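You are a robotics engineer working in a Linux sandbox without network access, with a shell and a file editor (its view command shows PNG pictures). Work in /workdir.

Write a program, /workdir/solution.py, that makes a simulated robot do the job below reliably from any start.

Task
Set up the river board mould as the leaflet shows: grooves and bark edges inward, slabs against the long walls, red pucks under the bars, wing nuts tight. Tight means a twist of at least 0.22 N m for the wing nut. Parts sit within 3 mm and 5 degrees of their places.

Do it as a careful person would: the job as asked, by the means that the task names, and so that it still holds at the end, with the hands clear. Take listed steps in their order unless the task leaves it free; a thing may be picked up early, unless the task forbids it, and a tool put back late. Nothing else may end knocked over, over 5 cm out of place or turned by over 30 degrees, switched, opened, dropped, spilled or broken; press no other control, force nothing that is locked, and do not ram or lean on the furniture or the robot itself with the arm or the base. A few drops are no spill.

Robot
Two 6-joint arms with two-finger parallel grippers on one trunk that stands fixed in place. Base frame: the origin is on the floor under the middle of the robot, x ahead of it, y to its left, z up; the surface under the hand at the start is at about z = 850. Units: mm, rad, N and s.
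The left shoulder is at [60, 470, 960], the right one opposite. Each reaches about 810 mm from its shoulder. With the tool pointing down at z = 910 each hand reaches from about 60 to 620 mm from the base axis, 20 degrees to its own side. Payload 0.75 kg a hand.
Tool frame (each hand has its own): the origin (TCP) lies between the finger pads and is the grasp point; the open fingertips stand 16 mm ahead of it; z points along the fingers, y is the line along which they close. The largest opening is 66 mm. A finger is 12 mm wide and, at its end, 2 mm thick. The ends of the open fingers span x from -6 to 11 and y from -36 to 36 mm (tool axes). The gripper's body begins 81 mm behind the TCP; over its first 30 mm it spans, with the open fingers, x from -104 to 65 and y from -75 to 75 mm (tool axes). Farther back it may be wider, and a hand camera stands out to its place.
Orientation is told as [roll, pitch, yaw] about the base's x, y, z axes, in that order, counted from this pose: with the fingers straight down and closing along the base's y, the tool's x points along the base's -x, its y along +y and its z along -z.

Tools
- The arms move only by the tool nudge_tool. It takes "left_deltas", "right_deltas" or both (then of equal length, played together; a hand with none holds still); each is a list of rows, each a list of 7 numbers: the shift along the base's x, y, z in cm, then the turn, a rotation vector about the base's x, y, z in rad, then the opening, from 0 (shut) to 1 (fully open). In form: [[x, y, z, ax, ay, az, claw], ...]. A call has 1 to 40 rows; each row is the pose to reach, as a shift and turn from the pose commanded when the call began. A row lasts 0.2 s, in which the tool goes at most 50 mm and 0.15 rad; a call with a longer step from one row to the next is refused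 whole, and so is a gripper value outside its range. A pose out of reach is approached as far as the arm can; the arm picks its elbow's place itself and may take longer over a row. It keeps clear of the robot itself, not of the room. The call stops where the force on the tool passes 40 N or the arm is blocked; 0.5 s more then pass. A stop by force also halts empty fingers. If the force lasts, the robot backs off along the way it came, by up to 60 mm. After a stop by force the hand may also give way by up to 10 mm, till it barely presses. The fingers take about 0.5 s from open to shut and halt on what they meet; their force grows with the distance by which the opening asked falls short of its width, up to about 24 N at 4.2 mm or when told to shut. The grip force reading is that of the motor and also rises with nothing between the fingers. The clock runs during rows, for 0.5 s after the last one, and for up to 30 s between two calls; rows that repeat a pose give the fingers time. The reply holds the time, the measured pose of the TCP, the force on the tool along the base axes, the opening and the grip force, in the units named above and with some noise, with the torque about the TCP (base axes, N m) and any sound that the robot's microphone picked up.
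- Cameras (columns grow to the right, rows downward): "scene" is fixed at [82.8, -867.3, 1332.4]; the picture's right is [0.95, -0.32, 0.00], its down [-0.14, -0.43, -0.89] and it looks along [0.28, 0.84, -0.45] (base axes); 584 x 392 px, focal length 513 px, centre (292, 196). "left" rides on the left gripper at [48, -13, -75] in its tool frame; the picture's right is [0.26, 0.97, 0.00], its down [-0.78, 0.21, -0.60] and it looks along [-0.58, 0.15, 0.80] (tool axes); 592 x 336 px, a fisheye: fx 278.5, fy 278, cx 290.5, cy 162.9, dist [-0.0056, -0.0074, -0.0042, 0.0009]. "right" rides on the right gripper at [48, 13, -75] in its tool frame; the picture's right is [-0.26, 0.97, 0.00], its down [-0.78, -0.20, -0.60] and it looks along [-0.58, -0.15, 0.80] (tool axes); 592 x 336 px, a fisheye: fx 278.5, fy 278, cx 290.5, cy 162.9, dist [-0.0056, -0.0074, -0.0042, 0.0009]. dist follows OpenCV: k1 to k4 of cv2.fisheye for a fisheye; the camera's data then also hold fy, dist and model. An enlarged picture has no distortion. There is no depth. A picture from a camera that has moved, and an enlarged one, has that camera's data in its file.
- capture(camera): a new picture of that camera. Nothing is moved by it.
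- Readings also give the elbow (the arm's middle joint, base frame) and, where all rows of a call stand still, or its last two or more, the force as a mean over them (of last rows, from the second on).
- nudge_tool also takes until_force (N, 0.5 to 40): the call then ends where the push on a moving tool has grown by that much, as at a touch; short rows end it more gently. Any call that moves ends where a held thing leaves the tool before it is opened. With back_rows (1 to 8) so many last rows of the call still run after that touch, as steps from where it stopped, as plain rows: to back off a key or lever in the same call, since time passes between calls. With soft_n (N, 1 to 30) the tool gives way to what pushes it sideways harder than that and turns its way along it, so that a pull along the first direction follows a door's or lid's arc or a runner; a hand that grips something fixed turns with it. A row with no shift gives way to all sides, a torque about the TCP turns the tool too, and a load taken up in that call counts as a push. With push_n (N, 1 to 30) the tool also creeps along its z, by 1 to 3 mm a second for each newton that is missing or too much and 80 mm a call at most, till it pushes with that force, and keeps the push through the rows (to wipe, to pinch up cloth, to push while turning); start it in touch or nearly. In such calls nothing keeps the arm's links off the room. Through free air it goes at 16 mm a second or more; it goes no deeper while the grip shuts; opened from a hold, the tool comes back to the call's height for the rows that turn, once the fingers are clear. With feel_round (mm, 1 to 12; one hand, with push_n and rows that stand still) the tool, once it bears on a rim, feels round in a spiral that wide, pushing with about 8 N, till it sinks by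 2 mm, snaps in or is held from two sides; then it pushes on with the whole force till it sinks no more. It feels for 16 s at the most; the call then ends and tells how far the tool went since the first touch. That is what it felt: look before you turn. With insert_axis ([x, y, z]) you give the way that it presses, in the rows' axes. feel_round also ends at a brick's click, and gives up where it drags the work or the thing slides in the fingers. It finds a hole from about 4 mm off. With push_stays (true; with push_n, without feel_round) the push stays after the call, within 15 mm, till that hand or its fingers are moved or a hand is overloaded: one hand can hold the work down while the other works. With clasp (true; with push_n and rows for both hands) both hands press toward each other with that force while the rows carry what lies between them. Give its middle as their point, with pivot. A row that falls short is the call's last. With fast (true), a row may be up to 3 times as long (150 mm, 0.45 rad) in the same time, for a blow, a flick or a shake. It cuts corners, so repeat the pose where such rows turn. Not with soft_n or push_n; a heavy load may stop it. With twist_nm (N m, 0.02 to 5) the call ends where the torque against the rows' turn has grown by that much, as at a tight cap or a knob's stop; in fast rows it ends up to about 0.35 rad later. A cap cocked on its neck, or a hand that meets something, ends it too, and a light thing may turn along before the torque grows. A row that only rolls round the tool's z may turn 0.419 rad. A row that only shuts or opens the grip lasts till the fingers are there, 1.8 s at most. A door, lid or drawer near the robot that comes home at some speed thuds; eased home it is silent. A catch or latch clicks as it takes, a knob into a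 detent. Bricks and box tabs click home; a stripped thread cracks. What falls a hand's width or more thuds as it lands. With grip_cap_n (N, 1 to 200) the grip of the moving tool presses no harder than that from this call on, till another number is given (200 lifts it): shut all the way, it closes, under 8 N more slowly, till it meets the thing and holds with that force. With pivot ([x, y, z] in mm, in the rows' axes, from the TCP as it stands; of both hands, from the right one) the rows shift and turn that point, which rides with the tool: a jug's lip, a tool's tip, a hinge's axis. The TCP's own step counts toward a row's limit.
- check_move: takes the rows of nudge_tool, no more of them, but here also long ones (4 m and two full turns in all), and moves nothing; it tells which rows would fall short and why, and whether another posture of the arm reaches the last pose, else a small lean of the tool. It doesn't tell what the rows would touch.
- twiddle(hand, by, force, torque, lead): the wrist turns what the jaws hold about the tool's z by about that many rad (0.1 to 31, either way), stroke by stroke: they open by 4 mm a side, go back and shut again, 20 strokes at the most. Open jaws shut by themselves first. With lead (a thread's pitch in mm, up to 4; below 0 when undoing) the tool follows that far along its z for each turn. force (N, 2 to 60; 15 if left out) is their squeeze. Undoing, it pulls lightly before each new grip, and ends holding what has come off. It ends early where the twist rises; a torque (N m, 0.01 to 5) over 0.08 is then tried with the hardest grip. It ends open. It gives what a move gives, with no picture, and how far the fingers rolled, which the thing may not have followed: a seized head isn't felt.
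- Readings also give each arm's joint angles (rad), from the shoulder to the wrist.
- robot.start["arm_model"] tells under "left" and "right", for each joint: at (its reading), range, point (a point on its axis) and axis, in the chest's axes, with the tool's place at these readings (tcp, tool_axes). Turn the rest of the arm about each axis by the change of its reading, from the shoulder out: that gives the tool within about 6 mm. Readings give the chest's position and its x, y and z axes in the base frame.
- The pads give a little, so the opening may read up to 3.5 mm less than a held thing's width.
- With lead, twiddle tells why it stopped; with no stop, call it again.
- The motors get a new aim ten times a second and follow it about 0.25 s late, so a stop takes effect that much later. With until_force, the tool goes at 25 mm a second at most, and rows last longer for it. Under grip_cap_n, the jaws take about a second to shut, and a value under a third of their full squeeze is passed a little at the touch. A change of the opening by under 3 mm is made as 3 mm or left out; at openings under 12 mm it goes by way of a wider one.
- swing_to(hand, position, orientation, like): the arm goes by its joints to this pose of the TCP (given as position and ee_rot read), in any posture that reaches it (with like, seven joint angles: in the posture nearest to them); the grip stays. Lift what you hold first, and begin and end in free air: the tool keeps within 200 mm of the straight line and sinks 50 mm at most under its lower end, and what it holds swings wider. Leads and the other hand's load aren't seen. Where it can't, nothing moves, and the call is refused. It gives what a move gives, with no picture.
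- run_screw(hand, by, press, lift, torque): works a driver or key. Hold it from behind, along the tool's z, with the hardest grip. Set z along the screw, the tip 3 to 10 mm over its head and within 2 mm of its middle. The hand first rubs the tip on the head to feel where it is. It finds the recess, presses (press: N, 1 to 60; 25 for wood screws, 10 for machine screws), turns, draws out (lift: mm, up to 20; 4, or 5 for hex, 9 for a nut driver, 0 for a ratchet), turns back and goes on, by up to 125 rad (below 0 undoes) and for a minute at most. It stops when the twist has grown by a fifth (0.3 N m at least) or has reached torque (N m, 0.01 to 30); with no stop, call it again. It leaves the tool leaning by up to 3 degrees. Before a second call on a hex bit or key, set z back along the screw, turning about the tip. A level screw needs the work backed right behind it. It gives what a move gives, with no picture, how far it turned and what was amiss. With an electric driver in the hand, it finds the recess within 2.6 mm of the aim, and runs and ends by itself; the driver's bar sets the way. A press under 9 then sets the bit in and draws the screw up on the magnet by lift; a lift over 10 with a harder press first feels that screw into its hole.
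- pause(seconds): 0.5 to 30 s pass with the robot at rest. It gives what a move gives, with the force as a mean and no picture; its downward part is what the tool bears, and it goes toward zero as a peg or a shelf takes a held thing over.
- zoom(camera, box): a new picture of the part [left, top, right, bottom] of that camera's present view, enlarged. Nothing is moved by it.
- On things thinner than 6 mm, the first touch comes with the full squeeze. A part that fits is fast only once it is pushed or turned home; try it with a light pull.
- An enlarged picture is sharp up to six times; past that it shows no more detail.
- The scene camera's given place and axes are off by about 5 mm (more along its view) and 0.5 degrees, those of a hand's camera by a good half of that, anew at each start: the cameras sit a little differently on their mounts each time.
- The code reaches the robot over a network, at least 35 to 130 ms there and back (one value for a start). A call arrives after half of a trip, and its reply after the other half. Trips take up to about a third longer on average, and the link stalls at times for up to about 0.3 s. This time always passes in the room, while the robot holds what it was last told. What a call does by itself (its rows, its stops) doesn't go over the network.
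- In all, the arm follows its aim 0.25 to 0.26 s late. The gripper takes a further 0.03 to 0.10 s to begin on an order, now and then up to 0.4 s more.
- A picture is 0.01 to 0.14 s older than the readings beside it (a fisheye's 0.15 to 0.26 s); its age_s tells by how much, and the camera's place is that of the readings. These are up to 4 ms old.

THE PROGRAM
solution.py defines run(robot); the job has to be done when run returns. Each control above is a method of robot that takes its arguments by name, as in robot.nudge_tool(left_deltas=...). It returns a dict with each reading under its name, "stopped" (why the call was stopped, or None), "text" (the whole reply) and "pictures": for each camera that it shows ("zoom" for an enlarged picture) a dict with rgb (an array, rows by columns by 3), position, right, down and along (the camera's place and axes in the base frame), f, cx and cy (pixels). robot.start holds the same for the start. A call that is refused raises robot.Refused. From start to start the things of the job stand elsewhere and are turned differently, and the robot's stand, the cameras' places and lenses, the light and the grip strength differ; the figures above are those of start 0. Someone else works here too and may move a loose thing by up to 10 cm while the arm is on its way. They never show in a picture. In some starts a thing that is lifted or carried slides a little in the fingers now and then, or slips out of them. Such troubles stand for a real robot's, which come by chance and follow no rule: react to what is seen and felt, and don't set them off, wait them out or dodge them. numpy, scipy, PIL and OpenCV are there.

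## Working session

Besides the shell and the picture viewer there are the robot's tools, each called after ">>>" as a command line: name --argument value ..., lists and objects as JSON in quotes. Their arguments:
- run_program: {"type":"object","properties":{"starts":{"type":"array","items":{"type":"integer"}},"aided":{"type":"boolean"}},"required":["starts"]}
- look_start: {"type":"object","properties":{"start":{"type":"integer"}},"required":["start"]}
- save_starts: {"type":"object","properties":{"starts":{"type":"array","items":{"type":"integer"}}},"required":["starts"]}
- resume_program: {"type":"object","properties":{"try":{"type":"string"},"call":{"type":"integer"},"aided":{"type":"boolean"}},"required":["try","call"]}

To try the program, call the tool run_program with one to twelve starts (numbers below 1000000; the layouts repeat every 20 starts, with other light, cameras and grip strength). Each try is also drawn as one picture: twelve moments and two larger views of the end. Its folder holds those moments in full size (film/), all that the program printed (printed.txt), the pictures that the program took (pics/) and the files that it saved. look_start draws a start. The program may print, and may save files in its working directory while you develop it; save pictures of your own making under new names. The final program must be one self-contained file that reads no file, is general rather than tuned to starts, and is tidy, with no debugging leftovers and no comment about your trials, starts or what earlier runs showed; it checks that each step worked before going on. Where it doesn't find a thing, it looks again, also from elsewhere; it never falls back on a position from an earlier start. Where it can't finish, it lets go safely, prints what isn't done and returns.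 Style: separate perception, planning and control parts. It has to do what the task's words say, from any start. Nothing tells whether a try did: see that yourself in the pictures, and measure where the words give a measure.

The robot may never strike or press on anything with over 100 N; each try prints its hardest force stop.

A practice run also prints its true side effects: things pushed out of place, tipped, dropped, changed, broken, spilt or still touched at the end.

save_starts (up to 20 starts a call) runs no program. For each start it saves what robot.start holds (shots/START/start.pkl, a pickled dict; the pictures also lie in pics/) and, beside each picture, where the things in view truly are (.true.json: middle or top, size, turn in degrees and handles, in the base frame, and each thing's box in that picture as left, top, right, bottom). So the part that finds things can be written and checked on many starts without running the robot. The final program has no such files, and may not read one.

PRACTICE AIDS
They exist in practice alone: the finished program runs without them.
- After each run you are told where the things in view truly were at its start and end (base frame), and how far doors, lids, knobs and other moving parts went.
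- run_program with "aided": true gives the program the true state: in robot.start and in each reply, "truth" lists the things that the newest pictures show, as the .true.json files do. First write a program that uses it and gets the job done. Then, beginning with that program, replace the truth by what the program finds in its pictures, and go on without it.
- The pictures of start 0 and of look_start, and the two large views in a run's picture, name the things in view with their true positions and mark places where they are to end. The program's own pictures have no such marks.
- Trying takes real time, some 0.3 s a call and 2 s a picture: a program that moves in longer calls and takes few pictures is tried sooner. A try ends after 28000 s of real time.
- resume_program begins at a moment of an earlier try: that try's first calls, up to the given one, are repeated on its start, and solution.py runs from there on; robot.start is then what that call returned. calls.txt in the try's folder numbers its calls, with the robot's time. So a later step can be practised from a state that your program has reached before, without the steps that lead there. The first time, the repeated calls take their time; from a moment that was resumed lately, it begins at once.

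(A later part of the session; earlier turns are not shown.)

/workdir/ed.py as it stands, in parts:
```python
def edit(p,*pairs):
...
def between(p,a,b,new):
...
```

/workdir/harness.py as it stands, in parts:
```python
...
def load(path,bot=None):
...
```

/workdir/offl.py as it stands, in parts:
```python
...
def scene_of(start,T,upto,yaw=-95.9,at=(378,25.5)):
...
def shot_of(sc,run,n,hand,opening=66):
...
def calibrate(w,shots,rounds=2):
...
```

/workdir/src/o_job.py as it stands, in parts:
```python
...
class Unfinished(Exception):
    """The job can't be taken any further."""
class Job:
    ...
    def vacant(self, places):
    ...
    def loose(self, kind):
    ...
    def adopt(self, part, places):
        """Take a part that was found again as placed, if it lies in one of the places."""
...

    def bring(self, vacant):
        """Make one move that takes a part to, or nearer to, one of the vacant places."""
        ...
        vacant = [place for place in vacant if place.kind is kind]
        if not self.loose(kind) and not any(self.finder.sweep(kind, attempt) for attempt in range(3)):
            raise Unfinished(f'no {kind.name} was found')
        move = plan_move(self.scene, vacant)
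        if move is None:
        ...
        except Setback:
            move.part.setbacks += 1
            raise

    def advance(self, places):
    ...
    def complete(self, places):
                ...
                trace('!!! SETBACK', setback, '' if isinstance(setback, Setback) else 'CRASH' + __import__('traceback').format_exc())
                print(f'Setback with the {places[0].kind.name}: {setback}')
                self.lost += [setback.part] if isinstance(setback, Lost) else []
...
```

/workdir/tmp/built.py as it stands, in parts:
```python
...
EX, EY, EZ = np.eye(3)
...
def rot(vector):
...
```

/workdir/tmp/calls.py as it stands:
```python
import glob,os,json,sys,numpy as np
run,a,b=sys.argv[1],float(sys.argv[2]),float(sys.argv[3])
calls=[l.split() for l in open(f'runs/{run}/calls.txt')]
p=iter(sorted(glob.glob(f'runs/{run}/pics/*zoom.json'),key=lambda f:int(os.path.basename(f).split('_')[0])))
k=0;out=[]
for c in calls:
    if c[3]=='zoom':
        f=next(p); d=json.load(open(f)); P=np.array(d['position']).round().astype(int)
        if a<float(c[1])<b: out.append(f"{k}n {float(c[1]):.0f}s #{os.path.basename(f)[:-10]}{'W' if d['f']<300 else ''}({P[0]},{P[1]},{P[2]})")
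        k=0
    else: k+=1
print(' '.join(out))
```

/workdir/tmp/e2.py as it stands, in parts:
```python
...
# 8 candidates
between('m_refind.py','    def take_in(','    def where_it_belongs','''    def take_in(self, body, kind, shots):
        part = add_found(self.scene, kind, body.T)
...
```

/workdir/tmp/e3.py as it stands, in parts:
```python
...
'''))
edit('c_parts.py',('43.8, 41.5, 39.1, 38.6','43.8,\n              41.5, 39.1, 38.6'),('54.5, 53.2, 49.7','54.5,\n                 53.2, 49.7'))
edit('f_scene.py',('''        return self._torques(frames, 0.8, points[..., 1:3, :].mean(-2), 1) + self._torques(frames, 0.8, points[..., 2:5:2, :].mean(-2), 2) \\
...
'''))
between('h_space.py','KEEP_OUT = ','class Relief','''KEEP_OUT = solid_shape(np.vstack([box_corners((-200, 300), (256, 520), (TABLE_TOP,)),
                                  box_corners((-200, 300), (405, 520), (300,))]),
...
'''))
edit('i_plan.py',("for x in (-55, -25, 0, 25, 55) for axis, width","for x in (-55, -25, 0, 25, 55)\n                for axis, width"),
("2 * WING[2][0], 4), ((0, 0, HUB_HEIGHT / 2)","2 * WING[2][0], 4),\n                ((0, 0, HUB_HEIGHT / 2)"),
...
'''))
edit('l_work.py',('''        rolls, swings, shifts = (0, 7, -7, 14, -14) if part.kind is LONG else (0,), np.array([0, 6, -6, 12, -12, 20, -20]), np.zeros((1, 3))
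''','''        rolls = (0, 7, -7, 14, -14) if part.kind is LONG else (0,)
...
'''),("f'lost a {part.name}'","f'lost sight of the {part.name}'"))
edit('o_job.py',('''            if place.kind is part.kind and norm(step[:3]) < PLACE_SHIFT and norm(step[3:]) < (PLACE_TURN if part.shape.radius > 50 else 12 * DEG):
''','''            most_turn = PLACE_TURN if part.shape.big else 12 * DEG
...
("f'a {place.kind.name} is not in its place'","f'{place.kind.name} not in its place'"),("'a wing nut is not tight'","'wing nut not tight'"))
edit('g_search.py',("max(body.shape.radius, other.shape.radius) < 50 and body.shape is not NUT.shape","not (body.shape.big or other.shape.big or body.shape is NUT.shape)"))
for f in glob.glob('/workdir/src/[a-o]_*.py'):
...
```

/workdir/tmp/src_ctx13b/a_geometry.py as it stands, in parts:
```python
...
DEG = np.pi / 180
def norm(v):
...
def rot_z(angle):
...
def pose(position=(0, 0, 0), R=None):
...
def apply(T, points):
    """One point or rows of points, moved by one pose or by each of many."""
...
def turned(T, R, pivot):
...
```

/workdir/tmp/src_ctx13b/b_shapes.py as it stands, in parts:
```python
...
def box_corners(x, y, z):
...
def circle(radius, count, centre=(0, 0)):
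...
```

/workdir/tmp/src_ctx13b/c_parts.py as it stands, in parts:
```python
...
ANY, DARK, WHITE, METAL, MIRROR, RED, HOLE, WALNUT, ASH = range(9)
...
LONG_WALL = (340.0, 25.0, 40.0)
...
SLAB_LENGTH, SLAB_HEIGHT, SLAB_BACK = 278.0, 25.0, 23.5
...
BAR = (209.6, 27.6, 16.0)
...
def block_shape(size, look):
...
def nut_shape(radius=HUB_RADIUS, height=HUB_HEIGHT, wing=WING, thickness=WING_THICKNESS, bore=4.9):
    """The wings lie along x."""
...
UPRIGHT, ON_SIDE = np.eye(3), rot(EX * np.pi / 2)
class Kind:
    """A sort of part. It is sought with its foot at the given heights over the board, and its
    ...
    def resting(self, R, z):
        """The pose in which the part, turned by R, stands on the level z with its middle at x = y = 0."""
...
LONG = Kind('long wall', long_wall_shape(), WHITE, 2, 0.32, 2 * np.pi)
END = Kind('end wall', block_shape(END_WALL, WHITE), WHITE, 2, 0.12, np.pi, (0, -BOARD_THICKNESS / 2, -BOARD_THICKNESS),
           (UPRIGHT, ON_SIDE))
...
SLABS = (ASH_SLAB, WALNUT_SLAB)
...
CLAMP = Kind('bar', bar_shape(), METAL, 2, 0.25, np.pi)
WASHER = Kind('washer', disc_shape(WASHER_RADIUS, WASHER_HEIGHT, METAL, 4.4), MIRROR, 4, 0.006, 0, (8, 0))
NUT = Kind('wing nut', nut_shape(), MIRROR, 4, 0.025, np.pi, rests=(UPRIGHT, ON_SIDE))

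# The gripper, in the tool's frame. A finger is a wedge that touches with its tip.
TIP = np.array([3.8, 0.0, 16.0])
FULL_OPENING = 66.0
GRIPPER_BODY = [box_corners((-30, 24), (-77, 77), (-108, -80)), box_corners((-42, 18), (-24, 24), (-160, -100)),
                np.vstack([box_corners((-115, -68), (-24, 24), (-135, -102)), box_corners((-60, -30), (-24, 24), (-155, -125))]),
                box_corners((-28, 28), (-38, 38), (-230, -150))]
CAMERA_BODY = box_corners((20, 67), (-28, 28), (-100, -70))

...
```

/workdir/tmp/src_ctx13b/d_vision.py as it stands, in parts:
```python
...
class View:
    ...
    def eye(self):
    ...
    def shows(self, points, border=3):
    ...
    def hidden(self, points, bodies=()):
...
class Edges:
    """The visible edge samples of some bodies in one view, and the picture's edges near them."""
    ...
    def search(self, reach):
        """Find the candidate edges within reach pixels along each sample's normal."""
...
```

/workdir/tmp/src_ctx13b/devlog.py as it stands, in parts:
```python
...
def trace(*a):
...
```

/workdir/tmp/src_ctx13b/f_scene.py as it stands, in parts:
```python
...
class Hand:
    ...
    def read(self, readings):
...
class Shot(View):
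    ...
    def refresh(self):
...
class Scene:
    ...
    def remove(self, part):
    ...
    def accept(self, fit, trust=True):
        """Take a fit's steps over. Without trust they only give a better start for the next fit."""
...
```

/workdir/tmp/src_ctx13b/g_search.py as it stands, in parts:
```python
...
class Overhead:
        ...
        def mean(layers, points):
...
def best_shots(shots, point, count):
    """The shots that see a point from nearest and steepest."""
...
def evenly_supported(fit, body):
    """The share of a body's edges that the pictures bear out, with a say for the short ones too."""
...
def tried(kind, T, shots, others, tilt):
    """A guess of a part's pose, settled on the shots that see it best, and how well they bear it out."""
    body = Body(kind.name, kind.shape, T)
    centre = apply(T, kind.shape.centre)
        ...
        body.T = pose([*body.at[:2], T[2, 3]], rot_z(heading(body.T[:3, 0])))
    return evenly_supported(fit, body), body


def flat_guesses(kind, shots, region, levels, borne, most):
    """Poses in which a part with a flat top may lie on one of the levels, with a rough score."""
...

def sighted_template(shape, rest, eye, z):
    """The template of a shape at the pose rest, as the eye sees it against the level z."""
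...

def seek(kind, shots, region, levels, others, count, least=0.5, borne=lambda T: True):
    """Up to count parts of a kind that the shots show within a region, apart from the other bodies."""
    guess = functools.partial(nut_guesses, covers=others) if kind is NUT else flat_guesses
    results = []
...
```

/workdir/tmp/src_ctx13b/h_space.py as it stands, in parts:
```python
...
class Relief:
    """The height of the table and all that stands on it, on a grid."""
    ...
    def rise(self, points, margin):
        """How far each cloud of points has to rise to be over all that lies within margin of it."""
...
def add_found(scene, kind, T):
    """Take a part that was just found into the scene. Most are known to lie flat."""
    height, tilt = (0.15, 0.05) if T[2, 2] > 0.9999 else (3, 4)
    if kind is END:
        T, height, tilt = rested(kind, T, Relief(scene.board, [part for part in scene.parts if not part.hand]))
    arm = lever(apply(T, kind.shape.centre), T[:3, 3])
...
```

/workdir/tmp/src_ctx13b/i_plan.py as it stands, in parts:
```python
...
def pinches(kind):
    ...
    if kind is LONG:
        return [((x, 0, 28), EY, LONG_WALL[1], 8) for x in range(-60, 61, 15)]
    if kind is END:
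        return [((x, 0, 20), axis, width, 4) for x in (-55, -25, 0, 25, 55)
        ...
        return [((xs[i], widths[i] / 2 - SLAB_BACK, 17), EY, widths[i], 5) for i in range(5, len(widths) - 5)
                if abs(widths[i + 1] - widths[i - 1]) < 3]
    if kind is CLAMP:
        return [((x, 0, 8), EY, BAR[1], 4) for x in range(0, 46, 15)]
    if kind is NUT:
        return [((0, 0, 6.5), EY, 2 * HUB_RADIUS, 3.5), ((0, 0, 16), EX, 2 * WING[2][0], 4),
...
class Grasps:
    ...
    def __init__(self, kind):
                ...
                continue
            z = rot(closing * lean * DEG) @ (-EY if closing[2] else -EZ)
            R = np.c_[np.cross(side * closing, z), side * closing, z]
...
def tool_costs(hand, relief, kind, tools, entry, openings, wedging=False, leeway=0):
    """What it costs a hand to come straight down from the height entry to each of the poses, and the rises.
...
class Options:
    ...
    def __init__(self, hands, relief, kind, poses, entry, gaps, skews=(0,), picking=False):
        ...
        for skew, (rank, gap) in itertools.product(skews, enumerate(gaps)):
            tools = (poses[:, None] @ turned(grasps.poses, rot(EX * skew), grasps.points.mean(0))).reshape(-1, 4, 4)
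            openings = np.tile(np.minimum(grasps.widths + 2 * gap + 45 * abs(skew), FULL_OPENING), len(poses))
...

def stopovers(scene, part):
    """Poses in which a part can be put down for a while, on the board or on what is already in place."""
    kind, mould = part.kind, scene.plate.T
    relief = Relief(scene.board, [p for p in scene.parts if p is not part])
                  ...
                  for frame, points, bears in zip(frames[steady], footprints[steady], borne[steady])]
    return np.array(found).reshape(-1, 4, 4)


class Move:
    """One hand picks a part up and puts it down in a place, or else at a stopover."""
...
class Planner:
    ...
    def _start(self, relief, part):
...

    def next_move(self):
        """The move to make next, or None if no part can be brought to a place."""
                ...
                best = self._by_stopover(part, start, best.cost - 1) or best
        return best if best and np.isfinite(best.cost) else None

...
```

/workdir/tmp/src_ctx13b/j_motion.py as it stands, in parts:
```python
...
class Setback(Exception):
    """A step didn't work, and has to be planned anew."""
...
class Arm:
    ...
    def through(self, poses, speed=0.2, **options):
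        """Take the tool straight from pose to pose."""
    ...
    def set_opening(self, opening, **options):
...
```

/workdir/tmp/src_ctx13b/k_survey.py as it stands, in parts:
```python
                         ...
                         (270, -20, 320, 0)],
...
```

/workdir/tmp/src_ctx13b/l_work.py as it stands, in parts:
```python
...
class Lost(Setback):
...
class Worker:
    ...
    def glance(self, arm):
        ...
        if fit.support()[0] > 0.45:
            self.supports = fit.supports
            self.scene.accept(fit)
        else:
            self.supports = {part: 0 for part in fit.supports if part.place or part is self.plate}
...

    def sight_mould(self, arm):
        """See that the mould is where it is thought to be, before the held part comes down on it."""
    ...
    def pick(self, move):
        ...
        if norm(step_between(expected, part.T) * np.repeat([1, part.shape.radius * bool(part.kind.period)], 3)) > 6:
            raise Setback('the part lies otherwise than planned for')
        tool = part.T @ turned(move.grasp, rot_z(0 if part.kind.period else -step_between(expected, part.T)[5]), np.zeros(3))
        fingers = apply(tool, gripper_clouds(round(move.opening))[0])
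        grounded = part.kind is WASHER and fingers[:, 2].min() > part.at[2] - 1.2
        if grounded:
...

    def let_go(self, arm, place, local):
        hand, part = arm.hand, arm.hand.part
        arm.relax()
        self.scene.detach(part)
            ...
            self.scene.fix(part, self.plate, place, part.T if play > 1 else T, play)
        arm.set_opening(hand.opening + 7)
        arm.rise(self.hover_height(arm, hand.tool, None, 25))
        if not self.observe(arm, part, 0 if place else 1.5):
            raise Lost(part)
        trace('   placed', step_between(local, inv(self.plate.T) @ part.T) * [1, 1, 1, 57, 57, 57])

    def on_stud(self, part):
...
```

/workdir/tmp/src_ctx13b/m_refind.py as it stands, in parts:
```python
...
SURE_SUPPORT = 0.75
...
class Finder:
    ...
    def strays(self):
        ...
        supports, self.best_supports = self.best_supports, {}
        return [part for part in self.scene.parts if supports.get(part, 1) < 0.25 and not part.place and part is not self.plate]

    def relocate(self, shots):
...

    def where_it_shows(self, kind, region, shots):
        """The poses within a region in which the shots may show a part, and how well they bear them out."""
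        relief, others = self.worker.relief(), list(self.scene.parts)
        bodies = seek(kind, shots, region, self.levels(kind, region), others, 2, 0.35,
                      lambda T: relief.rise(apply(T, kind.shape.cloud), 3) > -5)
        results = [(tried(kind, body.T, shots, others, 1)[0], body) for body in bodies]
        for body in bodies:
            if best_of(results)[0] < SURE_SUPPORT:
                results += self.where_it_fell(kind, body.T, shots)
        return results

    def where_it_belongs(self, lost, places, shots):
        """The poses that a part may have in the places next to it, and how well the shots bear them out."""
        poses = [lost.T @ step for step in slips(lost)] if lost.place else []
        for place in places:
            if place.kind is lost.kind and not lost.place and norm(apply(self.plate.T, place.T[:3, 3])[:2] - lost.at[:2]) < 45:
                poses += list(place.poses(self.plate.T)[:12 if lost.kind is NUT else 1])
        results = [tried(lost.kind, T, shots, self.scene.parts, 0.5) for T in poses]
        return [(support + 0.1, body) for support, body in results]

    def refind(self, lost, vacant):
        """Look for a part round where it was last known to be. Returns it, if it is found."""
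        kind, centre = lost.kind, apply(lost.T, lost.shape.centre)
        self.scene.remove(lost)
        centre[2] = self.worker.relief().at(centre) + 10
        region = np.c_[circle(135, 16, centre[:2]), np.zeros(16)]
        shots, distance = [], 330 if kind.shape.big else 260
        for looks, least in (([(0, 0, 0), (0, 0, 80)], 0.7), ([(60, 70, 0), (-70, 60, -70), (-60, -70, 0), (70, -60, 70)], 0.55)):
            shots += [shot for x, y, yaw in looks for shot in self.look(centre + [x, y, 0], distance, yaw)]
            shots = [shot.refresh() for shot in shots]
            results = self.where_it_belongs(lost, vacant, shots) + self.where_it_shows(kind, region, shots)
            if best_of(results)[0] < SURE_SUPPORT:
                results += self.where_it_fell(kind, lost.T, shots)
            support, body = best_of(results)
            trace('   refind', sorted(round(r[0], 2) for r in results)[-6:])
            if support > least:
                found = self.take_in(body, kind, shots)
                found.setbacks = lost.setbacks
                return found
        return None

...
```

```bash
cd /workdir && python3 tmp/calls.py 044_start117 530 735; sed -n 1,222p src/j_motion.py
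```

```text
10n 536s #312(415,-56,1016) 5n 544s #318(417,-60,1029) 2n 557s #322(388,10,1018) 11n 573s #334(409,10,1021) 1n 579s #336(322,-358,996) 7n 591s #345(323,-350,990) 5n 602s #351(334,-346,994) 5n 611s #357(336,-346,996) 7n 623s #366(344,-346,994) 6n 633s #373(341,-345,994) 3n 654s #378(401,-103,1040) 0n 655s #379W(401,-103,1040) 1n 658s #381(423,-123,1017) 7n 668s #389(423,-124,1040) 2n 684s #392(361,-345,995) 7n 695s #401(357,-343,989) 3n 720s #405(320,-131,1082) 0n 720s #406W(320,-131,1082) 1n 724s #408(341,-112,1017) 7n 734s #417(340,-112,1038)
from i_plan import *
# ======================================================================================
# Control 1: moving one arm and taking its pictures
# ======================================================================================

DEAD_BAND = np.array([3.0, 17.0, 4.0, 3.0, 6.0, 3.0]) * 1e-3
SLACK = np.array([0.6, 1.0, 1.0, 1.5, 1.5, 2.0]) * 1e-3
OWN_SAG = np.array([0.0, 2.8, 1.5, 0.0, 7.0, 0.0]) * 1e-3
COMPLIANCE = np.array([8.5, 10.0, 5.0, 8.0, 10.0, 10.0]) * 1e-3
MOST_ROWS, MOST_BIAS, EASY_BEND = 40, 0.03, 0.33


class Setback(Exception):
    """A step didn't work, and has to be planned anew."""


def row_lengths(chain, path):
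    """The steps along a path of joint angles, as shares of what one row may do."""
    poses = chain.forward(np.array(path))
    turns = Rotation.from_matrix(poses[1:, :3, :3] @ np.swapaxes(poses[:-1, :3, :3], 1, 2)).magnitude()
    rolls = ~np.diff(path, axis=0)[:, :5].any(1)
    return np.maximum(np.linalg.norm(np.diff(poses[:, :3, 3], axis=0), axis=1) / 50, turns / np.where(rolls, 0.41, 0.15))


def paced(chain, path, speed):
    """Rows of joint angles along a path, easing in and out. Speed is the share of a row's limit.
    A stretched arm goes slower, as its force reading is easily upset."""
    bends = path[1:, 2]
    lengths = np.maximum(row_lengths(chain, path) * np.maximum(speed / np.maximum(1.25 * bends ** 2, 0.12), 1),
                         speed * np.abs(np.diff(path[:, 2])) / np.maximum(0.2 * (bends - 0.2), 0.02))
    travelled = np.r_[0, np.cumsum(lengths + 1e-6)]
    for count in itertools.count(1):
        pace = np.minimum(np.minimum(np.arange(count), np.arange(count)[::-1]) + 1, 3)
        if pace.max() / pace.sum() * travelled[-1] <= speed:
            stations = np.cumsum(pace) / pace.sum() * travelled[-1]
            return np.array([np.interp(stations, travelled, column) for column in path.T]).T


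class Arm:
    """The joints rest anywhere within a dead band round their command, so the command leads
    each joint by the band on the side that it is to move to. It also makes up for a load that it bears."""

    def __init__(self, robot, scene, hand):
        self.robot, self.scene, self.hand, self.chain = robot, scene, hand, hand.chain
        self.claw, self.haste, self.bearing, self.reply, self.parked = 1.0, 1.0, False, robot.start, False
        self.bias = self.anchored_bias = np.zeros(6)
        self.resync()

    def sag(self, angles):
        """How far the joints rest beyond their command, under the weight of the arm and its load."""
        return self.hand.own_torques(angles) * OWN_SAG + self.hand.load_torques(angles) * COMPLIANCE * self.bearing

    def resync(self):
        """Start afresh from where the arm rests. Its command is then known only roughly."""
        self.aim, self.side, self.doubt, self.adrift = self.hand.angles, np.zeros(6), 0.005 ** 2, True
        self.command = self.aim - 0.85 * self.sag(self.aim)

    def anchor(self):
        """In free air, make a command that is known only roughly the true one."""
        if self.adrift:
            self.adrift, self.bias = False, self.anchored_bias
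            T, name = self.chain.forward(self.command), self.hand.name
            angles = Rotation.from_matrix(T[:3, :3] @ TOOL_DOWN.T).as_euler('xyz')
            if self.take(self.robot.swing_to(hand=name, position=T[:3, 3].tolist(), orientation=angles.tolist(),
                                             like=list(self.reply[name + '_joint angles']))):
                self.resync()

    def take(self, reply):
        self.reply = reply
        for hand in self.scene.hands:
            hand.read(reply)
        self.scene.follow_hands()
        return reply['stopped']

    def send(self, commands, **options):
        """Play commanded joint angles as rows. Returns whether a stop that the options ask for came."""
        self.parked, path = False, np.array([self.command, *commands])
        poses = self.chain.forward(path)
        poses = [poses[0]] + [blend(A, B, share) for A, B, length in zip(poses, poses[1:], row_lengths(self.chain, path))
                              for share in np.linspace(0, 1, int(length * 1.03) + 2)[1:]]
        for first in range(0, len(poses) - 1, MOST_ROWS):
            deltas = [[*(step_between(poses[first], T) * np.repeat([0.1, 1], 3)).tolist(), float(self.claw)]
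                      for T in poses[first + 1:first + 1 + MOST_ROWS]]
            if self.take(self.robot.nudge_tool(**{self.hand.name + '_deltas': deltas}, **options)):
                self.resync()
                if not options:
                    self.haste = max(0.7 * self.haste, 0.4)
                    raise Setback(self.reply['stopped'])
                return True
        self.command = path[-1]
        record(self)
        return False

    def follow(self, rows, free=True, hold=1, **options):
        """Lead the joints through rows of wanted angles. A free move teaches the arm its bias and
        ends in the middle of the dead band, where nothing creeps. Other moves go on from the last aim."""
        rows = np.array(rows)
        turning = start = self.hand.angles if free else self.aim
        leads = []
        for row in rows:
            moving = np.abs(row - turning) > SLACK
            self.side, turning = np.where(moving, np.sign(row - turning), self.side), np.where(moving, row, turning)
            leads.append(DEAD_BAND * self.side)
        commands = list(rows + self.bias - self.sag(rows) + leads)
        if self.send(commands + commands[-1:] * hold + [commands[-1] - 0.8 * leads[-1]] * free, **options):
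            return True
        self.aim = rows[-1]
        if free:
            self.doubt += (0.003 * norm(rows[-1] - start)) ** 2 + 0.001 ** 2
            gain = self.doubt / (self.doubt + 0.003 ** 2)
            learned = np.clip(self.bias + gain * (rows[-1] - self.hand.angles), -MOST_BIAS, MOST_BIAS) - self.bias
            self.bias, self.doubt = self.bias + learned, self.doubt * (1 - gain)
            self.anchored_bias = self.anchored_bias if self.adrift else self.bias
            self.adrift |= np.abs(rows[-1] - self.hand.angles).max() > 2 * MOST_BIAS
            self.aim, self.side = rows[-1] - learned + 0.2 * leads[-1], np.zeros(6)
        return False

    def glide(self, path, speed=0.7, **options):
        """Go along a path of joint angles."""
        path = [self.hand.angles if options.get('free', True) else self.aim, *path]
        dense = np.vstack([np.linspace(a, b, int(norm(b - a) / 0.05) + 2)[:-1] for a, b in zip(path, path[1:])] + path[-1:])
        return self.follow(paced(self.chain, dense, min(speed, max(speed * self.haste, 0.15))), **options)

    def through(self, poses, speed=0.2, **options):
        """Take the tool straight from pose to pose."""
        path, start = [], self.hand.tool if options.get('free', True) else self.hand.tool_at(self.aim)
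        for T in poses:
            step = step_between(start, T)
            path += list(stepped(start, np.linspace(0, 1, int(norm(step * np.repeat([1, 150], 3)) / 15) + 2)[1:, None] * step))
            start = T
        return self.glide(self.reachable(np.array(path)), speed, **options)

    def dip(self, depth):
        """Lower the tool by the shoulder alone, which keeps it best in line."""
        reach = norm((self.hand.tool[:3, 3] - self.chain.shoulder)[:2])
        self.follow([self.aim + np.eye(6)[1] * depth / reach], free=False, hold=2)

    def press(self, sinking, step, enough=np.inf):
        """Dip bit by bit till the tool bears lightly on something, which is expected where sinking()
        is zero, or till it has sunk enough. Returns whether it has."""
        last = -np.inf
        for count in range(5):
            sunk = sinking()
            if sunk > enough or -0.5 < sunk < last + 0.7:
                return sunk > enough
            self.dip(step if count else step - 1 - min(sunk, 0))
            last = sunk
        return sinking() > enough

    def roll(self, angle, step=0.39, wait=0, rest=0, **options):
        """Turn the tool about its own axis by the last joint alone. Rows before are for the fingers,
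        and rows after for the wrist to come to rest."""
        turns = np.r_[np.zeros(wait), np.linspace(0, angle, int(abs(angle) / step) + 2)[1:], np.full(rest, angle)]
        turns = np.outer(turns, np.eye(6)[5])
        self.aim = self.aim + turns[-1]
        return self.send(self.command + turns, **options)

    def slide(self, direction, most, lag=3.5, first=2.5):
        """Go on in a direction till the tool stays behind its aim, as at a touch. Returns how far the aim went."""
        start, origin = self.hand.tool_at(self.aim), self.hand.tool[:3, 3]
        for way in np.arange(max(first, lag), most + lag + 2.5, 2.5):
            self.through([shifted(start, direction * way)], 0.1, free=False)
            gone = (self.hand.tool[:3, 3] - origin) @ direction
            trace('      slide', way, round(gone, 1))
            if way - gone > lag:
                break
        way = min(way, gone + 1.5)
        self.through([shifted(start, direction * way)], 0.1, free=False)
        return way

    def relax(self):
        """Stop pressing on what the tool touches."""
        self.aim, self.side = self.hand.angles, np.zeros(6)
        self.follow([self.aim], free=False)

    def reachable(self, T):
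        """Joint angles for tool poses, kept within the joints' ranges. Where the elbow would be too
        straight, the tool leans a little about its tip, and beyond that it stays short."""
        chain, outward = self.chain, unit(self.chain.wrist(T))
        excess = np.maximum(chain.span(self.hand.angles_for(T)[..., 2:3]) - chain.span(EASY_BEND), 0)
        axis, gained = np.cross(T[..., :3, 2], outward), np.minimum(excess, 15)
        leverage = (chain.lengths[5] + TIP[2]) * np.maximum((axis ** 2).sum(-1, keepdims=True), 0.3)
        R = rot(axis * gained / leverage) @ T[..., :3, :3]
        angles = self.hand.angles_for(pose(apply(T, TIP) - R @ TIP - outward * (excess - gained), R))
        return np.clip(self.hand.angles + wrap(angles - self.hand.angles), *chain.limits)

    def rise(self, height, speed=0.2, **options):
        path = raised_angles(self.hand, np.tile(self.hand.angles, (4, 1)), np.linspace(0, height, 5)[1:])
        return self.glide(path, speed, **options)

    def misses(self, T, points):
        """How far points of the tool are from where they would be with the tool at T."""
        return apply(T, points) - apply(self.hand.tool, points)

    def home_in(self, T, tolerance, points=TIP[None], height=1.5, tries=6):
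        """Correct until points of the tool are over their places at the pose T. Returns False if
        something keeps the tool from coming down."""
        bias, unmade, misses = self.bias, 0, self.misses(T, points)
        for attempt in range(tries):
            slack, turn = 1 + attempt / tries / 2, norm(step_between(self.hand.tool, T)[3:])
            trace('      home', attempt, misses.ravel(), round(turn / DEG, 1))
            if np.linalg.norm(misses[:, :2], axis=1).max() < tolerance * slack and np.abs(misses[:, 2]).max() < height * slack \
                    and turn < 1.2 * DEG * slack:
                break
            self.follow([self.reachable(T)])
            wanted, misses = -misses[:, 2].mean(), self.misses(T, points)
            unmade = unmade + wanted if -misses[:, 2].mean() > max(0.8 * wanted, height) else 0
            if unmade > 12:
                self.bias = bias
                self.relax()
                return False
        return True

    @property
    def twist(self):
        """The torque with which the tool turns something clockwise about its own axis."""
        return -np.dot(self.reply[self.hand.name + '_moment'], self.hand.tool[:3, 2])

    def set_opening(self, opening, **options):
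        self.claw = np.clip(opening / FULL_OPENING, 0, 1)
        return self.send([self.command] * 2, **options)
```

```bash
cd /workdir && P=runs/044_start117/pics; python3 mont.py tmp/a.png 4 0.5 $(for i in 336 345 351 357 366 373 392 401; do echo $P/${i}_zoom.png; done); awk '$2>570 && $2<660' runs/044_start117/calls.txt | tr '\n' ';' | sed 's/nudge_tool/n/g; s/ s / /g'; grep -o '"name": "pressure puck"[^}]*' shots/117/pics/000_right.true.json | cut -c1-200; python3 - <<'E'
import json
for c in ('scene','right'):
    d=json.load(open(f'/workdir/shots/117/pics/000_{c}.true.json'))
    for t in (d if isinstance(d,list) else d.get('things',d)):
        if 'puck' in str(t) : print(str(t)[:150])
E
```

```text
293 571.9 n;294 573.1 n;295 573.2 zoom;296 579.2 n;297 579.4 zoom;298 580.9 n;299 582.8 n;300 583.8 n;301 584.8 n;302 586.9 n;303 588.3 swing_to;304 591.3 n;305 591.4 zoom;306 593.9 n;307 594.9 n;308 596.8 n;309 598.2 swing_to;310 601.4 n;311 601.5 zoom;312 604.2 n;313 605.3 n;314 607.1 n;315 608.4 swing_to;316 610.8 n;317 610.9 zoom;318 612.5 n;319 614.3 n;320 615.3 n;321 616.4 n;322 618.4 n;323 619.9 swing_to;324 622.8 n;325 622.9 zoom;326 625.4 n;327 626.6 n;328 627.9 n;329 629.1 n;330 630.3 n;331 632.8 n;332 632.9 zoom;333 642.2 n;334 650.8 n;335 654.2 n;336 654.3 zoom;337 654.7 zoom;338 658.1 n;339 658.2 zoom;340 659.7 n;"name": "pressure puck", "centre": [283.0, -359.0, 869.0], "size": [30.0, 30.0, 15.0], "yaw": -96.0, "tilt": 0, "foot_top_z": [862.0, 877.0], "box": [299, -116, 335, -86]
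"name": "pressure puck", "centre": [353.0, -366.0, 869.0], "size": [30.0, 30.0, 15.0], "yaw": -96.0, "tilt": 0, "foot_top_z": [862.0, 877.0], "box": [308, -56, 344, -25]
"name": "pressure puck", "centre": [385.0, -368.0, 869.0], "size": [30.0, 30.0, 15.0], "yaw": 147.0, "tilt": 0, "foot_top_z": [862.0, 877.0], "box": [313, -25, 348, 6]
"name": "pressure puck", "centre": [542.0, -385.0, 869.0], "size": [30.0, 30.0, 15.0], "yaw": -2.0, "tilt": 0, "foot_top_z": [862.0, 877.0], "box": [327, 116, 355, 143]
{'name': 'pressure puck', 'centre': [283.0, -359.0, 869.0], 'size': [30.0, 30.0, 15.0], 'yaw': -96.0, 'tilt': 0, 'foot_top_z': [862.0, 877.0], 'box': 
{'name': 'pressure puck', 'centre': [353.0, -366.0, 869.0], 'size': [30.0, 30.0, 15.0], 'yaw': -96.0, 'tilt': 0, 'foot_top_z': [862.0, 877.0], 'box': 
{'name': 'pressure puck', 'centre': [385.0, -368.0, 869.0], 'size': [30.0, 30.0, 15.0], 'yaw': 147.0, 'tilt': 0, 'foot_top_z': [862.0, 877.0], 'box': 
{'name': 'pressure puck', 'centre': [542.0, -385.0, 869.0], 'size': [30.0, 30.0, 15.0], 'yaw': -2.0, 'tilt': 0, 'foot_top_z': [862.0, 877.0], 'box': [
{'name': 'pressure puck', 'centre': [283.0, -359.0, 869.0], 'size': [30.0, 30.0, 15.0], 'yaw': -96.0, 'tilt': 0, 'foot_top_z': [862.0, 877.0], 'box': 
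{'name': 'pressure puck', 'centre': [353.0, -366.0, 869.0], 'size': [30.0, 30.0, 15.0], 'yaw': -96.0, 'tilt': 0, 'foot_top_z': [862.0, 877.0], 'box': 
{'name': 'pressure puck', 'centre': [385.0, -368.0, 869.0], 'size': [30.0, 30.0, 15.0], 'yaw': 147.0, 'tilt': 0, 'foot_top_z': [862.0, 877.0], 'box': 
{'name': 'pressure puck', 'centre': [542.0, -385.0, 869.0], 'size': [30.0, 30.0, 15.0], 'yaw': -2.0, 'tilt': 0, 'foot_top_z': [862.0, 877.0], 'box': [
```

View /workdir/tmp/a.png

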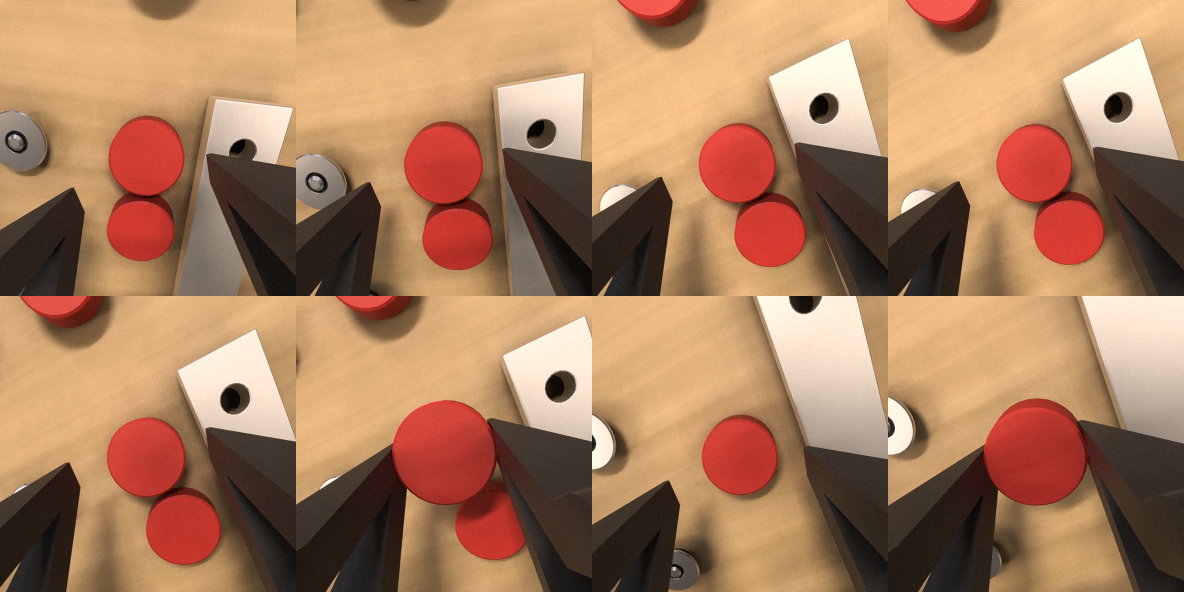

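```bash
cd /workdir && cat lg; python3 - <<'E'
import glob,re
n=0;low=[]
for f in sorted(glob.glob('runs/04[03]_start*/log.txt')):
    L=open(f).read().split('\n')
    for i,l in enumerate(L):
        if '=== move' in l:
            name=re.search(r'=== move (.*?) (left|right)',l).group(1)
            fit=None
            for m in L[i+1:i+14]:
                if '   fit ' in m: fit=m
                if '   saw ' in m and fit:
                    n+=1
                    for a,b in re.findall(r"'([a-z ]+) ([0-9.]+)'",fit):
                        if float(b)<0.3: low.append((f.split('/')[1],m.split()[0],name,a,b))
                    break
                if '!!!' in m: break
print(n,len(low))
import collections
print(collections.Counter((x[2],x[3]) for x in low))
print([x for x in low if x[3] in('bar','ash slab','walnut slab','long wall','end wall')][:60])
E
```

```text
#!/bin/bash
# show the log of the newest (or given) run, compactly
d=${1:-$(ls -d /workdir/runs/*|tail -1)}; echo $d
grep -v "${2:-NOPE}" $d/log.txt | sed 's/  */ /g; s/\[ /[/g; s/ \]/]/g; s/ [0-9]*r\]/]/; s/long wall/LW/g; s/end wall/EW/g; s/wing nut/nut/g; s/ slab//g' | tr -d "'" | cut -c1-200
622 53
Counter({('walnut slab', 'plate'): 22, ('long wall', 'plate'): 17, ('walnut slab', 'end wall'): 7, ('wing nut', 'plate'): 3, ('puck', 'long wall'): 2, ('washer', 'wing nut'): 1, ('end wall', 'end wall'): 1})
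[('040_start56', '[194', 'walnut slab', 'end wall', '0.21'), ('040_start61', '[120', 'end wall', 'end wall', '0.07'), ('040_start61', '[240', 'walnut slab', 'end wall', '0.29'), ('040_start68', '[504', 'puck', 'long wall', '0.16'), ('040_start70', '[227', 'walnut slab', 'end wall', '0.26'), ('043_start81', '[221', 'walnut slab', 'end wall', '0.28'), ('043_start83', '[228', 'walnut slab', 'end wall', '0.26'), ('043_start85', '[389', 'puck', 'long wall', '0.16'), ('043_start93', '[189', 'walnut slab', 'end wall', '0.29'), ('043_start99', '[207', 'walnut slab', 'end wall', '0.21')]
```

```bash
cd /workdir && grep -n "def turned" -A6 src/a_geometry.py; grep -n "def pose" -A10 src/a_geometry.py; grep -n "def clearance" -A10 src/b_shapes.py; cat > tmp/o118.py <<'E'
import sys; sys.path.insert(0,'/workdir')
from offl import *
sc,w,steps=scene_of(118,pose((372.5,20,879),rot_z(-94.2*DEG)),12)
shots=[shot_of(sc,'044_start118',n,1) for n in (628,630,632,634,636,638,640,642,644,646,649,651)]
calibrate(w,shots)
two=[s.refresh() for s in shots[6:]]
for at,z in (((366,-142),919),((361,-120),919),((363,-118),919),((364,-107),919),((347,-116),919),((361,-117),850)):
    T=pose((*at,z),rot_z(175*DEG)); c=apply(T,CLAMP.shape.centre)
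    print(at,z,[ (bool(s.shows(c,25)),bool(s.hidden(c[None])[0])) for s in two])
    for tilt in (0.5,3):
        sup,b=tried(CLAMP,T,two,sc.parts,tilt); print('   ',round(sup,2),b.at.round(),[len(Edges(s,[b],sc.parts)) for s in best_shots(two,c,4)])
E
python3 tmp/o118.py 2>&1 | cut -c1-260
```

```text
79:def turned(T, R, pivot):
80-    return pose((T[..., :3, 3] - pivot) @ R.T + pivot, R @ T[..., :3, :3])
81-
82-
83-def stepped(T, step):
84-    """T moved by a step: a shift of its origin and a turn about it, in base axes."""
85-    return pose(T[..., :3, 3] + step[..., :3], rot(step[..., 3:]) @ T[..., :3, :3])
52:def pose(position=(0, 0, 0), R=None):
53-    R = np.eye(3) if R is None else R
54-    T = np.zeros((*np.broadcast_shapes(np.shape(position)[:-1], R.shape[:-2]), 4, 4))
55-    T[..., :3, :3], T[..., :3, 3], T[..., 3, 3] = R, position, 1
56-    return T
57-
58-
59-def inv(T):
60-    return pose(-np.einsum('...ji,...j->...i', T[..., :3, :3], T[..., :3, 3]), np.swapaxes(T[..., :3, :3], -1, -2))
61-
62-
178:def clearance(a, b, enough=20.0):
179-    """The gap between two bodies, or enough if it is wider than that."""
180-    gap = enough
181-    if norm(apply(a.T, a.shape.centre) - apply(b.T, b.shape.centre)) < a.shape.radius + b.shape.radius + enough:
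182-        for one, other in ((a, b), (b, a)):
183-            points, corners = apply(inv(other.T) @ one.T, one.shape.cloud), other.shape.corners
184-            points = points[((points > corners.min(0) - gap) & (points < corners.max(0) + gap)).all(1)]
185-            if len(points):
186-                gap = min(gap, *(solid.distance(points).min() for solid in other.shape.solids))
187-    return gap
[  0.83 905.  ] [   0.8 1028. ] [   0.88 1251.  ] [   0.83 1089.  ] [  0.78 649.  ] [  0.81 730.  ] [  0.8 507. ] [  0.83 354.  ] [  0.71 125.  ] [  0.77 125.  ] [  0.83 125.  ] [  0.77 422.  ] [371.74  19.41 878.99] -94.86307224233008
(366, -142) 919 [(False, False), (False, False), (False, False), (False, False), (False, False), (True, True)]
    0.0 [ 366. -142.  919.] []
    0.0 [ 366. -142.  919.] []
(361, -120) 919 [(False, False), (False, False), (False, False), (False, False), (False, False), (True, True)]
    0.0 [ 361. -120.  919.] []
    0.0 [ 361. -120.  919.] []
(363, -118) 919 [(False, False), (False, False), (False, False), (False, False), (False, False), (True, True)]
    0.0 [ 363. -118.  919.] []
    0.0 [ 363. -118.  919.] []
(364, -107) 919 [(False, False), (False, False), (False, False), (False, False), (False, False), (True, True)]
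    0.0 [ 364. -107.  919.] []
    0.0 [ 364. -107.  919.] []
(347, -116) 919 [(False, False), (False, False), (False, False), (False, False), (False, False), (True, False)]
    0.16 [ 347. -112.  919.] [145]
    0.23 [ 344. -112.  920.] [143]
(361, -117) 850 [(True, False), (True, False), (False, False), (False, False), (False, False), (True, False)]
    0.93 [ 362. -117.  850.] [8, 0, 9]
    0.93 [ 362. -117.  850.] [8, 0, 9]
```

```bash
cd /workdir && cp -r src tmp/src_ctx14a && cat > tmp/e1.py <<'E'
import sys; sys.path.insert(0,'/workdir')
from ed import *
edit('c_parts.py',("NUT = Kind('wing nut', nut_shape(), MIRROR, 4, 0.025, np.pi, rests=(UPRIGHT, ON_SIDE))\n",
"""NUT = Kind('wing nut', nut_shape(), MIRROR, 4, 0.025, np.pi, rests=(UPRIGHT, ON_SIDE))
LONG_PARTS = (LONG, CLAMP, *SLABS)


def is_upset(kind, T):
    \"\"\"Whether a long part has fallen on its side, so that no grip can take it to its place.\"\"\"
    return kind in LONG_PARTS and abs(T[2, 1]) > 0.7

"""))
edit('g_search.py',
("""    return evenly_supported(fit, body), body
""","""    return evenly_supported(fit, body) * min(fit.support()[1] / (0.7 * kind.shape.radius), 1), body
"""),
('''    """A guess of a part's pose, settled on the shots that see it best, and how well they bear it out."""''',
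 '''    """A guess of a part's pose, settled on the shots that see it best, and how well they bear it out.
    A guess that is mostly hidden counts for little."""'''),
("""def sighted_template(""",'''def upset_guesses(kind, shots, region, levels, borne, most):
    """Poses in which a long part may lie on a side. It is sought as a block, and a slab may have its bark up."""
    (length, width, height), found = np.ptp(kind.shape.corners, axis=0), []
    for R in (ON_SIDE, ON_SIDE.T):
        look, tall = (DARK, 0.85 * width) if kind in SLABS and R is ON_SIDE else (kind.look, width)
        block = Kind(kind.name, block_shape((length, height, tall), look), look, 1, 0, np.pi)
        found += [(score, T @ kind.resting(rot_z(yaw) @ R, 0)) for yaw in (0, np.pi)[:1 + (kind in SLABS)]
                  for score, T in flat_guesses(block, shots, region, levels, lambda T: borne(T @ kind.resting(R, 0)), most - 2)]
    return found


def sighted_template('''),
("def seek(kind, shots, region, levels, others, count, least=0.5, borne=lambda T: True):","def seek(kind, shots, region, levels, others, count, least=0.5, borne=lambda T: True, upset=False):"),
("if kind is NUT else flat_guesses","if kind is NUT else upset_guesses if upset else flat_guesses"))
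edit('h_space.py',
("""    height, tilt = (0.15, 0.05) if T[2, 2] > 0.9999 else (3, 4)
    if kind is END:
""","""    if kind in (LONG, CLAMP) and T[2, 2] < -0.5:
        T = turned(T, rot(T[:3, 1] * np.pi), apply(T, kind.shape.centre))
    height, tilt = (0.15, 0.05) if T[2, 2] > 0.9999 else (3, 4)
    if kind is END or is_upset(kind, T):
"""))
edit('i_plan.py',
("""        return [((x, 0, 28), EY, LONG_WALL[1], 8) for x in range(-60, 61, 15)]
""","""        return [((x, 0, 28), EY, LONG_WALL[1], 8) for x in range(-60, 61, 15)] \\
            + [((0, y, LONG_WALL[2] / 2), EZ, LONG_WALL[2], 4) for y in (-4, 4)]
"""),
("""                if abs(widths[i + 1] - widths[i - 1]) < 3]
""","""                if abs(widths[i + 1] - widths[i - 1]) < 3] \\
            + [((0, y - SLAB_BACK, SLAB_HEIGHT / 2), EZ, SLAB_HEIGHT, 4) for y in (9, widths[len(widths) // 2] - 9)]
"""),
("""        return [((x, 0, 8), EY, BAR[1], 4) for x in range(0, 46, 15)]
""","""        return [((x, 0, 8), EY, BAR[1], 4) for x in range(0, 46, 15)] + [((0, y, 8), EZ, BAR[2], 4) for y in (-6, 6)]
"""),
("(-EY if closing[2] else -EZ)","(-EZ if closing[2] == 0 else EY if point[1] < 0 else -EY)"),
("grasps.points.mean(0))","grasps.points)"),
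('''def stopovers(scene, part):
    """Poses in which a part can be put down for a while, on the board or on what is already in place."""
''','''def tipping(kind, poses, side):
    """The poses on one long edge from which a part falls into the given ones. Its side +y or -y is the upper one."""
    corners = kind.shape.corners
    angle = 0.75 * np.arctan2(*np.ptp(corners, axis=0)[1:])
    return poses @ turned(np.eye(4), rot(EX * side * angle), EY * side * (side * corners[:, 1]).min())


def stopovers(scene, part):
    """Poses in which a part can be put down for a while, on the board or on what is already in place.
    A part that is upset is stood on an edge, so that it falls upright."""
'''),
("""    return np.array(found).reshape(-1, 4, 4)
""","""    poses = np.array(found).reshape(-1, 4, 4)
    return tipping(kind, poses[poses[:, 2, 3] < mould[2, 3] + 2], np.sign(part.T[2, 1])) if is_upset(kind, part.T) else poses
"""),
("""    def next_move(self):""",'''    def righting(self):
        """The move that takes an upset part to where it falls upright, or None."""
        for part in self.parts:
            if is_upset(self.kind, part.T):
                start, poses = self._start(Relief(self.scene.board, self.scene.parts), part), stopovers(self.scene, part)
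                relief = Relief(self.scene.board, [p for p in self.scene.parts if p is not part])
                for choice in np.argsort(start.costs)[:min(np.isfinite(start.costs).sum(), 16)]:
                    move = Move(part, self.hands, start, choice, None, poses, start.costs[choice])
                    openings = np.full(len(poses), move.width + 5)
                    if np.isfinite(tool_costs(move.hand, relief, self.kind, poses @ move.grasp, 15, openings, leeway=1)[0]).any():
                        return move
        return None

    def next_move(self):'''),
("        return best if best and np.isfinite(best.cost) else None","        return best if best and np.isfinite(best.cost) else self.righting()"))
edit('l_work.py',
("""            self.scene.accept(fit)
            trace('   saw'""","""            self.supports = fit.supports
            self.scene.accept(fit)
            trace('   saw'"""),
('''    def sight_mould(self, arm):''','''    def missed(self, supports):
        """The loose parts that pictures with these supports should have shown, and didn't."""
        return [part for part in self.scene.parts if supports.get(part, 1) < 0.25 and not part.place and part is not self.plate]

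    def sight_mould(self, arm):'''),
("""            raise Setback('the part lies otherwise than planned for')
""","""            raise Setback('the part lies otherwise than planned for')
        if part.setbacks < 2 and self.missed(self.supports):
            raise Lost(self.missed(self.supports)[0])
"""),
("""        arm.set_opening(hand.opening + 7)
        arm.rise(self.hover_height(arm, hand.tool, None, 25))
""","""        arm.set_opening(hand.opening + 7)
        if np.abs(local[2, :3]).max() < 0.99:
            arm.through([hand.tool @ pose((0, 0, -30))])
            raise Lost(part)
        arm.rise(self.hover_height(arm, hand.tool, None, 25))
"""),
("""    def let_go(self, arm, place, local):
""",'''    def let_go(self, arm, place, local):
        """Open the fingers and see how the part stands. One that is left to tip over has to be found anew."""
'''))
edit('m_refind.py',
("""        return [part for part in self.scene.parts if supports.get(part, 1) < 0.25 and not part.place and part is not self.plate]
""","""        return self.worker.missed(supports)
"""))
between('m_refind.py','    def where_it_shows(','@@END','''    def where_it_shows(self, kind, region, shots):
        """The poses within a region in which the shots may show a part, and how well they bear them out."""
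        relief, others, results = self.worker.relief(), list(self.scene.parts), []

        def borne(T):
            points = apply(T, kind.shape.cloud)
            return relief.rise(points, 3) > -5 and relief.at(points).min() < points[:, 2].min() + 8

        for upset in (False, True)[:1 + (kind in LONG_PARTS)]:
            if best_of(results)[0] < SURE_SUPPORT:
                bodies = seek(kind, shots, region, self.levels(kind, region), others, 2, 0.35, borne, upset)
                results += [(tried(kind, body.T, shots, others, 1)[0], body) for body in bodies]
                for body in bodies:
                    if best_of(results)[0] < SURE_SUPPORT:
                        results += self.where_it_fell(kind, body.T, shots)
        return results

    def where_it_belongs(self, kind, places, shots, poses=()):
        """The poses that a part may have in the places, and any others given, and how well the shots bear them out."""
        poses = [*poses, *(T for place in places for T in place.poses(self.plate.T)[:12 if kind is NUT else 1])]
        results = [tried(kind, T, shots, self.scene.parts, 0.5) for T in poses]
        return [(support + 0.1, body) for support, body in results]

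    def refind(self, lost, vacant):
        """Look for a part round where it was last known to be. Returns it, if it is found."""
        kind, centre = lost.kind, apply(lost.T, lost.shape.centre)
        self.scene.remove(lost)
        centre[2] = self.worker.relief().at(centre) + 10
        region = np.c_[circle(135, 16, centre[:2]), np.zeros(16)]
        near = [place for place in vacant if place.kind is kind and norm((self.plate.T @ place.T - lost.T)[:2, 3]) < 45]
        shots, distance, seats = [], 330 if kind.shape.big else 260, lost.T @ slips(lost) if lost.place else []
        for looks, least in (([(0, 0, 0), (0, 0, 80)], 0.7), ([(60, 70, 0), (-70, 60, -70), (-60, -70, 0), (70, -60, 70)], 0.55)):
            shots += [shot for x, y, yaw in looks for shot in self.look(centre + [x, y, 0], distance, yaw)]
            shots = [shot.refresh() for shot in shots]
            results = self.where_it_belongs(kind, near, shots, seats)
            if best_of(results)[0] < SURE_SUPPORT + 0.15:
                results += self.where_it_shows(kind, region, shots)
            if best_of(results)[0] < SURE_SUPPORT:
                results += self.where_it_fell(kind, lost.T, shots)
            support, body = best_of(results)
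            trace('   refind', sorted(round(r[0], 2) for r in results)[-6:])
            if support > least:
                found = self.take_in(body, kind, shots)
                found.setbacks = lost.setbacks
                return found
        return None

    def sweep(self, vacant, attempt):
        """Look over the mould and the whole board for a part that the vacant places lack. Returns it,
        if it is found and a closer look bears it out."""
        kind, region = vacant[0].kind, apply(self.scene.board, box_corners((-720, 560), (-130, 260), (0,)))
        shots = [shot for yaw in (0, 80) for shot in self.look(self.plate.at, 280, yaw - 25 * attempt)]
        for arm, least in zip(reversed(self.worker.arms.values()), (0.7, 0.55 - 0.08 * attempt)):
            for x, y, distance, yaw in BOARD_LOOKS[arm.hand.name]:
                target = apply(self.scene.board, (x + 30 * attempt, y - 25 * attempt, 0))
                shots += self.look(target, distance - 40, yaw + 25 * attempt, arm)
            shots = [shot.refresh() for shot in shots]
            support, body = best_of(self.where_it_belongs(kind, vacant, shots) + self.where_it_shows(kind, region, shots))
            trace('   sweep', round(support, 2))
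            found = support > least and self.refind(add_found(self.scene, kind, body.T), vacant)
            if found:
                return found
        return None
''')
edit('o_job.py',
("""        if not self.loose(kind) and not any(self.finder.sweep(kind, attempt) for attempt in range(3)):
            raise Unfinished(f'no {kind.name} was found')
""","""        if not self.loose(kind):
            return self.search(vacant)
"""),
('''    def bring(self, vacant):''','''    def search(self, vacant):
        """Find a part for one of the vacant places, where none is known of."""
        found = next(filter(None, (self.finder.sweep(vacant, attempt) for attempt in range(3))), None)
        if not found:
            raise Unfinished(f'no {vacant[0].kind.name} was found')
        self.adopt(found, vacant)

    def bring(self, vacant):'''),
("""            move.part.setbacks += 1
""","""            move.part.setbacks += 1
            self.lost.append(move.part)
"""),
("print(f'Setback with the {places[0].kind.name}: {setback}')","print(f'Setback in step {self.steps.index(places) + 2}: {setback}')"))
E
cat ed.py; cp src/m_refind.py tmp/m_old.py; echo '@@END' >> src/m_refind.py; python3 tmp/e1.py; sed -i '/^@@END$/d' src/m_refind.py; tail -22 src/m_refind.py
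```

```text
def edit(p,*pairs):
    p='/workdir/src/'+p; s=open(p).read()
    for a,b in pairs:
        assert s.count(a)==1,(p,a,s.count(a)); s=s.replace(a,b)
    open(p,'w').write(s)
def between(p,a,b,new):
    p='/workdir/src/'+p; s=open(p).read(); i=s.index(a); j=s.index(b,i) if b else len(s); open(p,'w').write(s[:i]+new+s[j:])
            if support > least:
                found = self.take_in(body, kind, shots)
                found.setbacks = lost.setbacks
                return found
        return None

    def sweep(self, vacant, attempt):
        """Look over the mould and the whole board for a part that the vacant places lack. Returns it,
        if it is found and a closer look bears it out."""
        kind, region = vacant[0].kind, apply(self.scene.board, box_corners((-720, 560), (-130, 260), (0,)))
        shots = [shot for yaw in (0, 80) for shot in self.look(self.plate.at, 280, yaw - 25 * attempt)]
        for arm, least in zip(reversed(self.worker.arms.values()), (0.7, 0.55 - 0.08 * attempt)):
            for x, y, distance, yaw in BOARD_LOOKS[arm.hand.name]:
                target = apply(self.scene.board, (x + 30 * attempt, y - 25 * attempt, 0))
                shots += self.look(target, distance - 40, yaw + 25 * attempt, arm)
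            shots = [shot.refresh() for shot in shots]
            support, body = best_of(self.where_it_belongs(kind, vacant, shots) + self.where_it_shows(kind, region, shots))
            trace('   sweep', round(support, 2))
            found = support > least and self.refind(add_found(self.scene, kind, body.T), vacant)
            if found:
                return found
        return None
```

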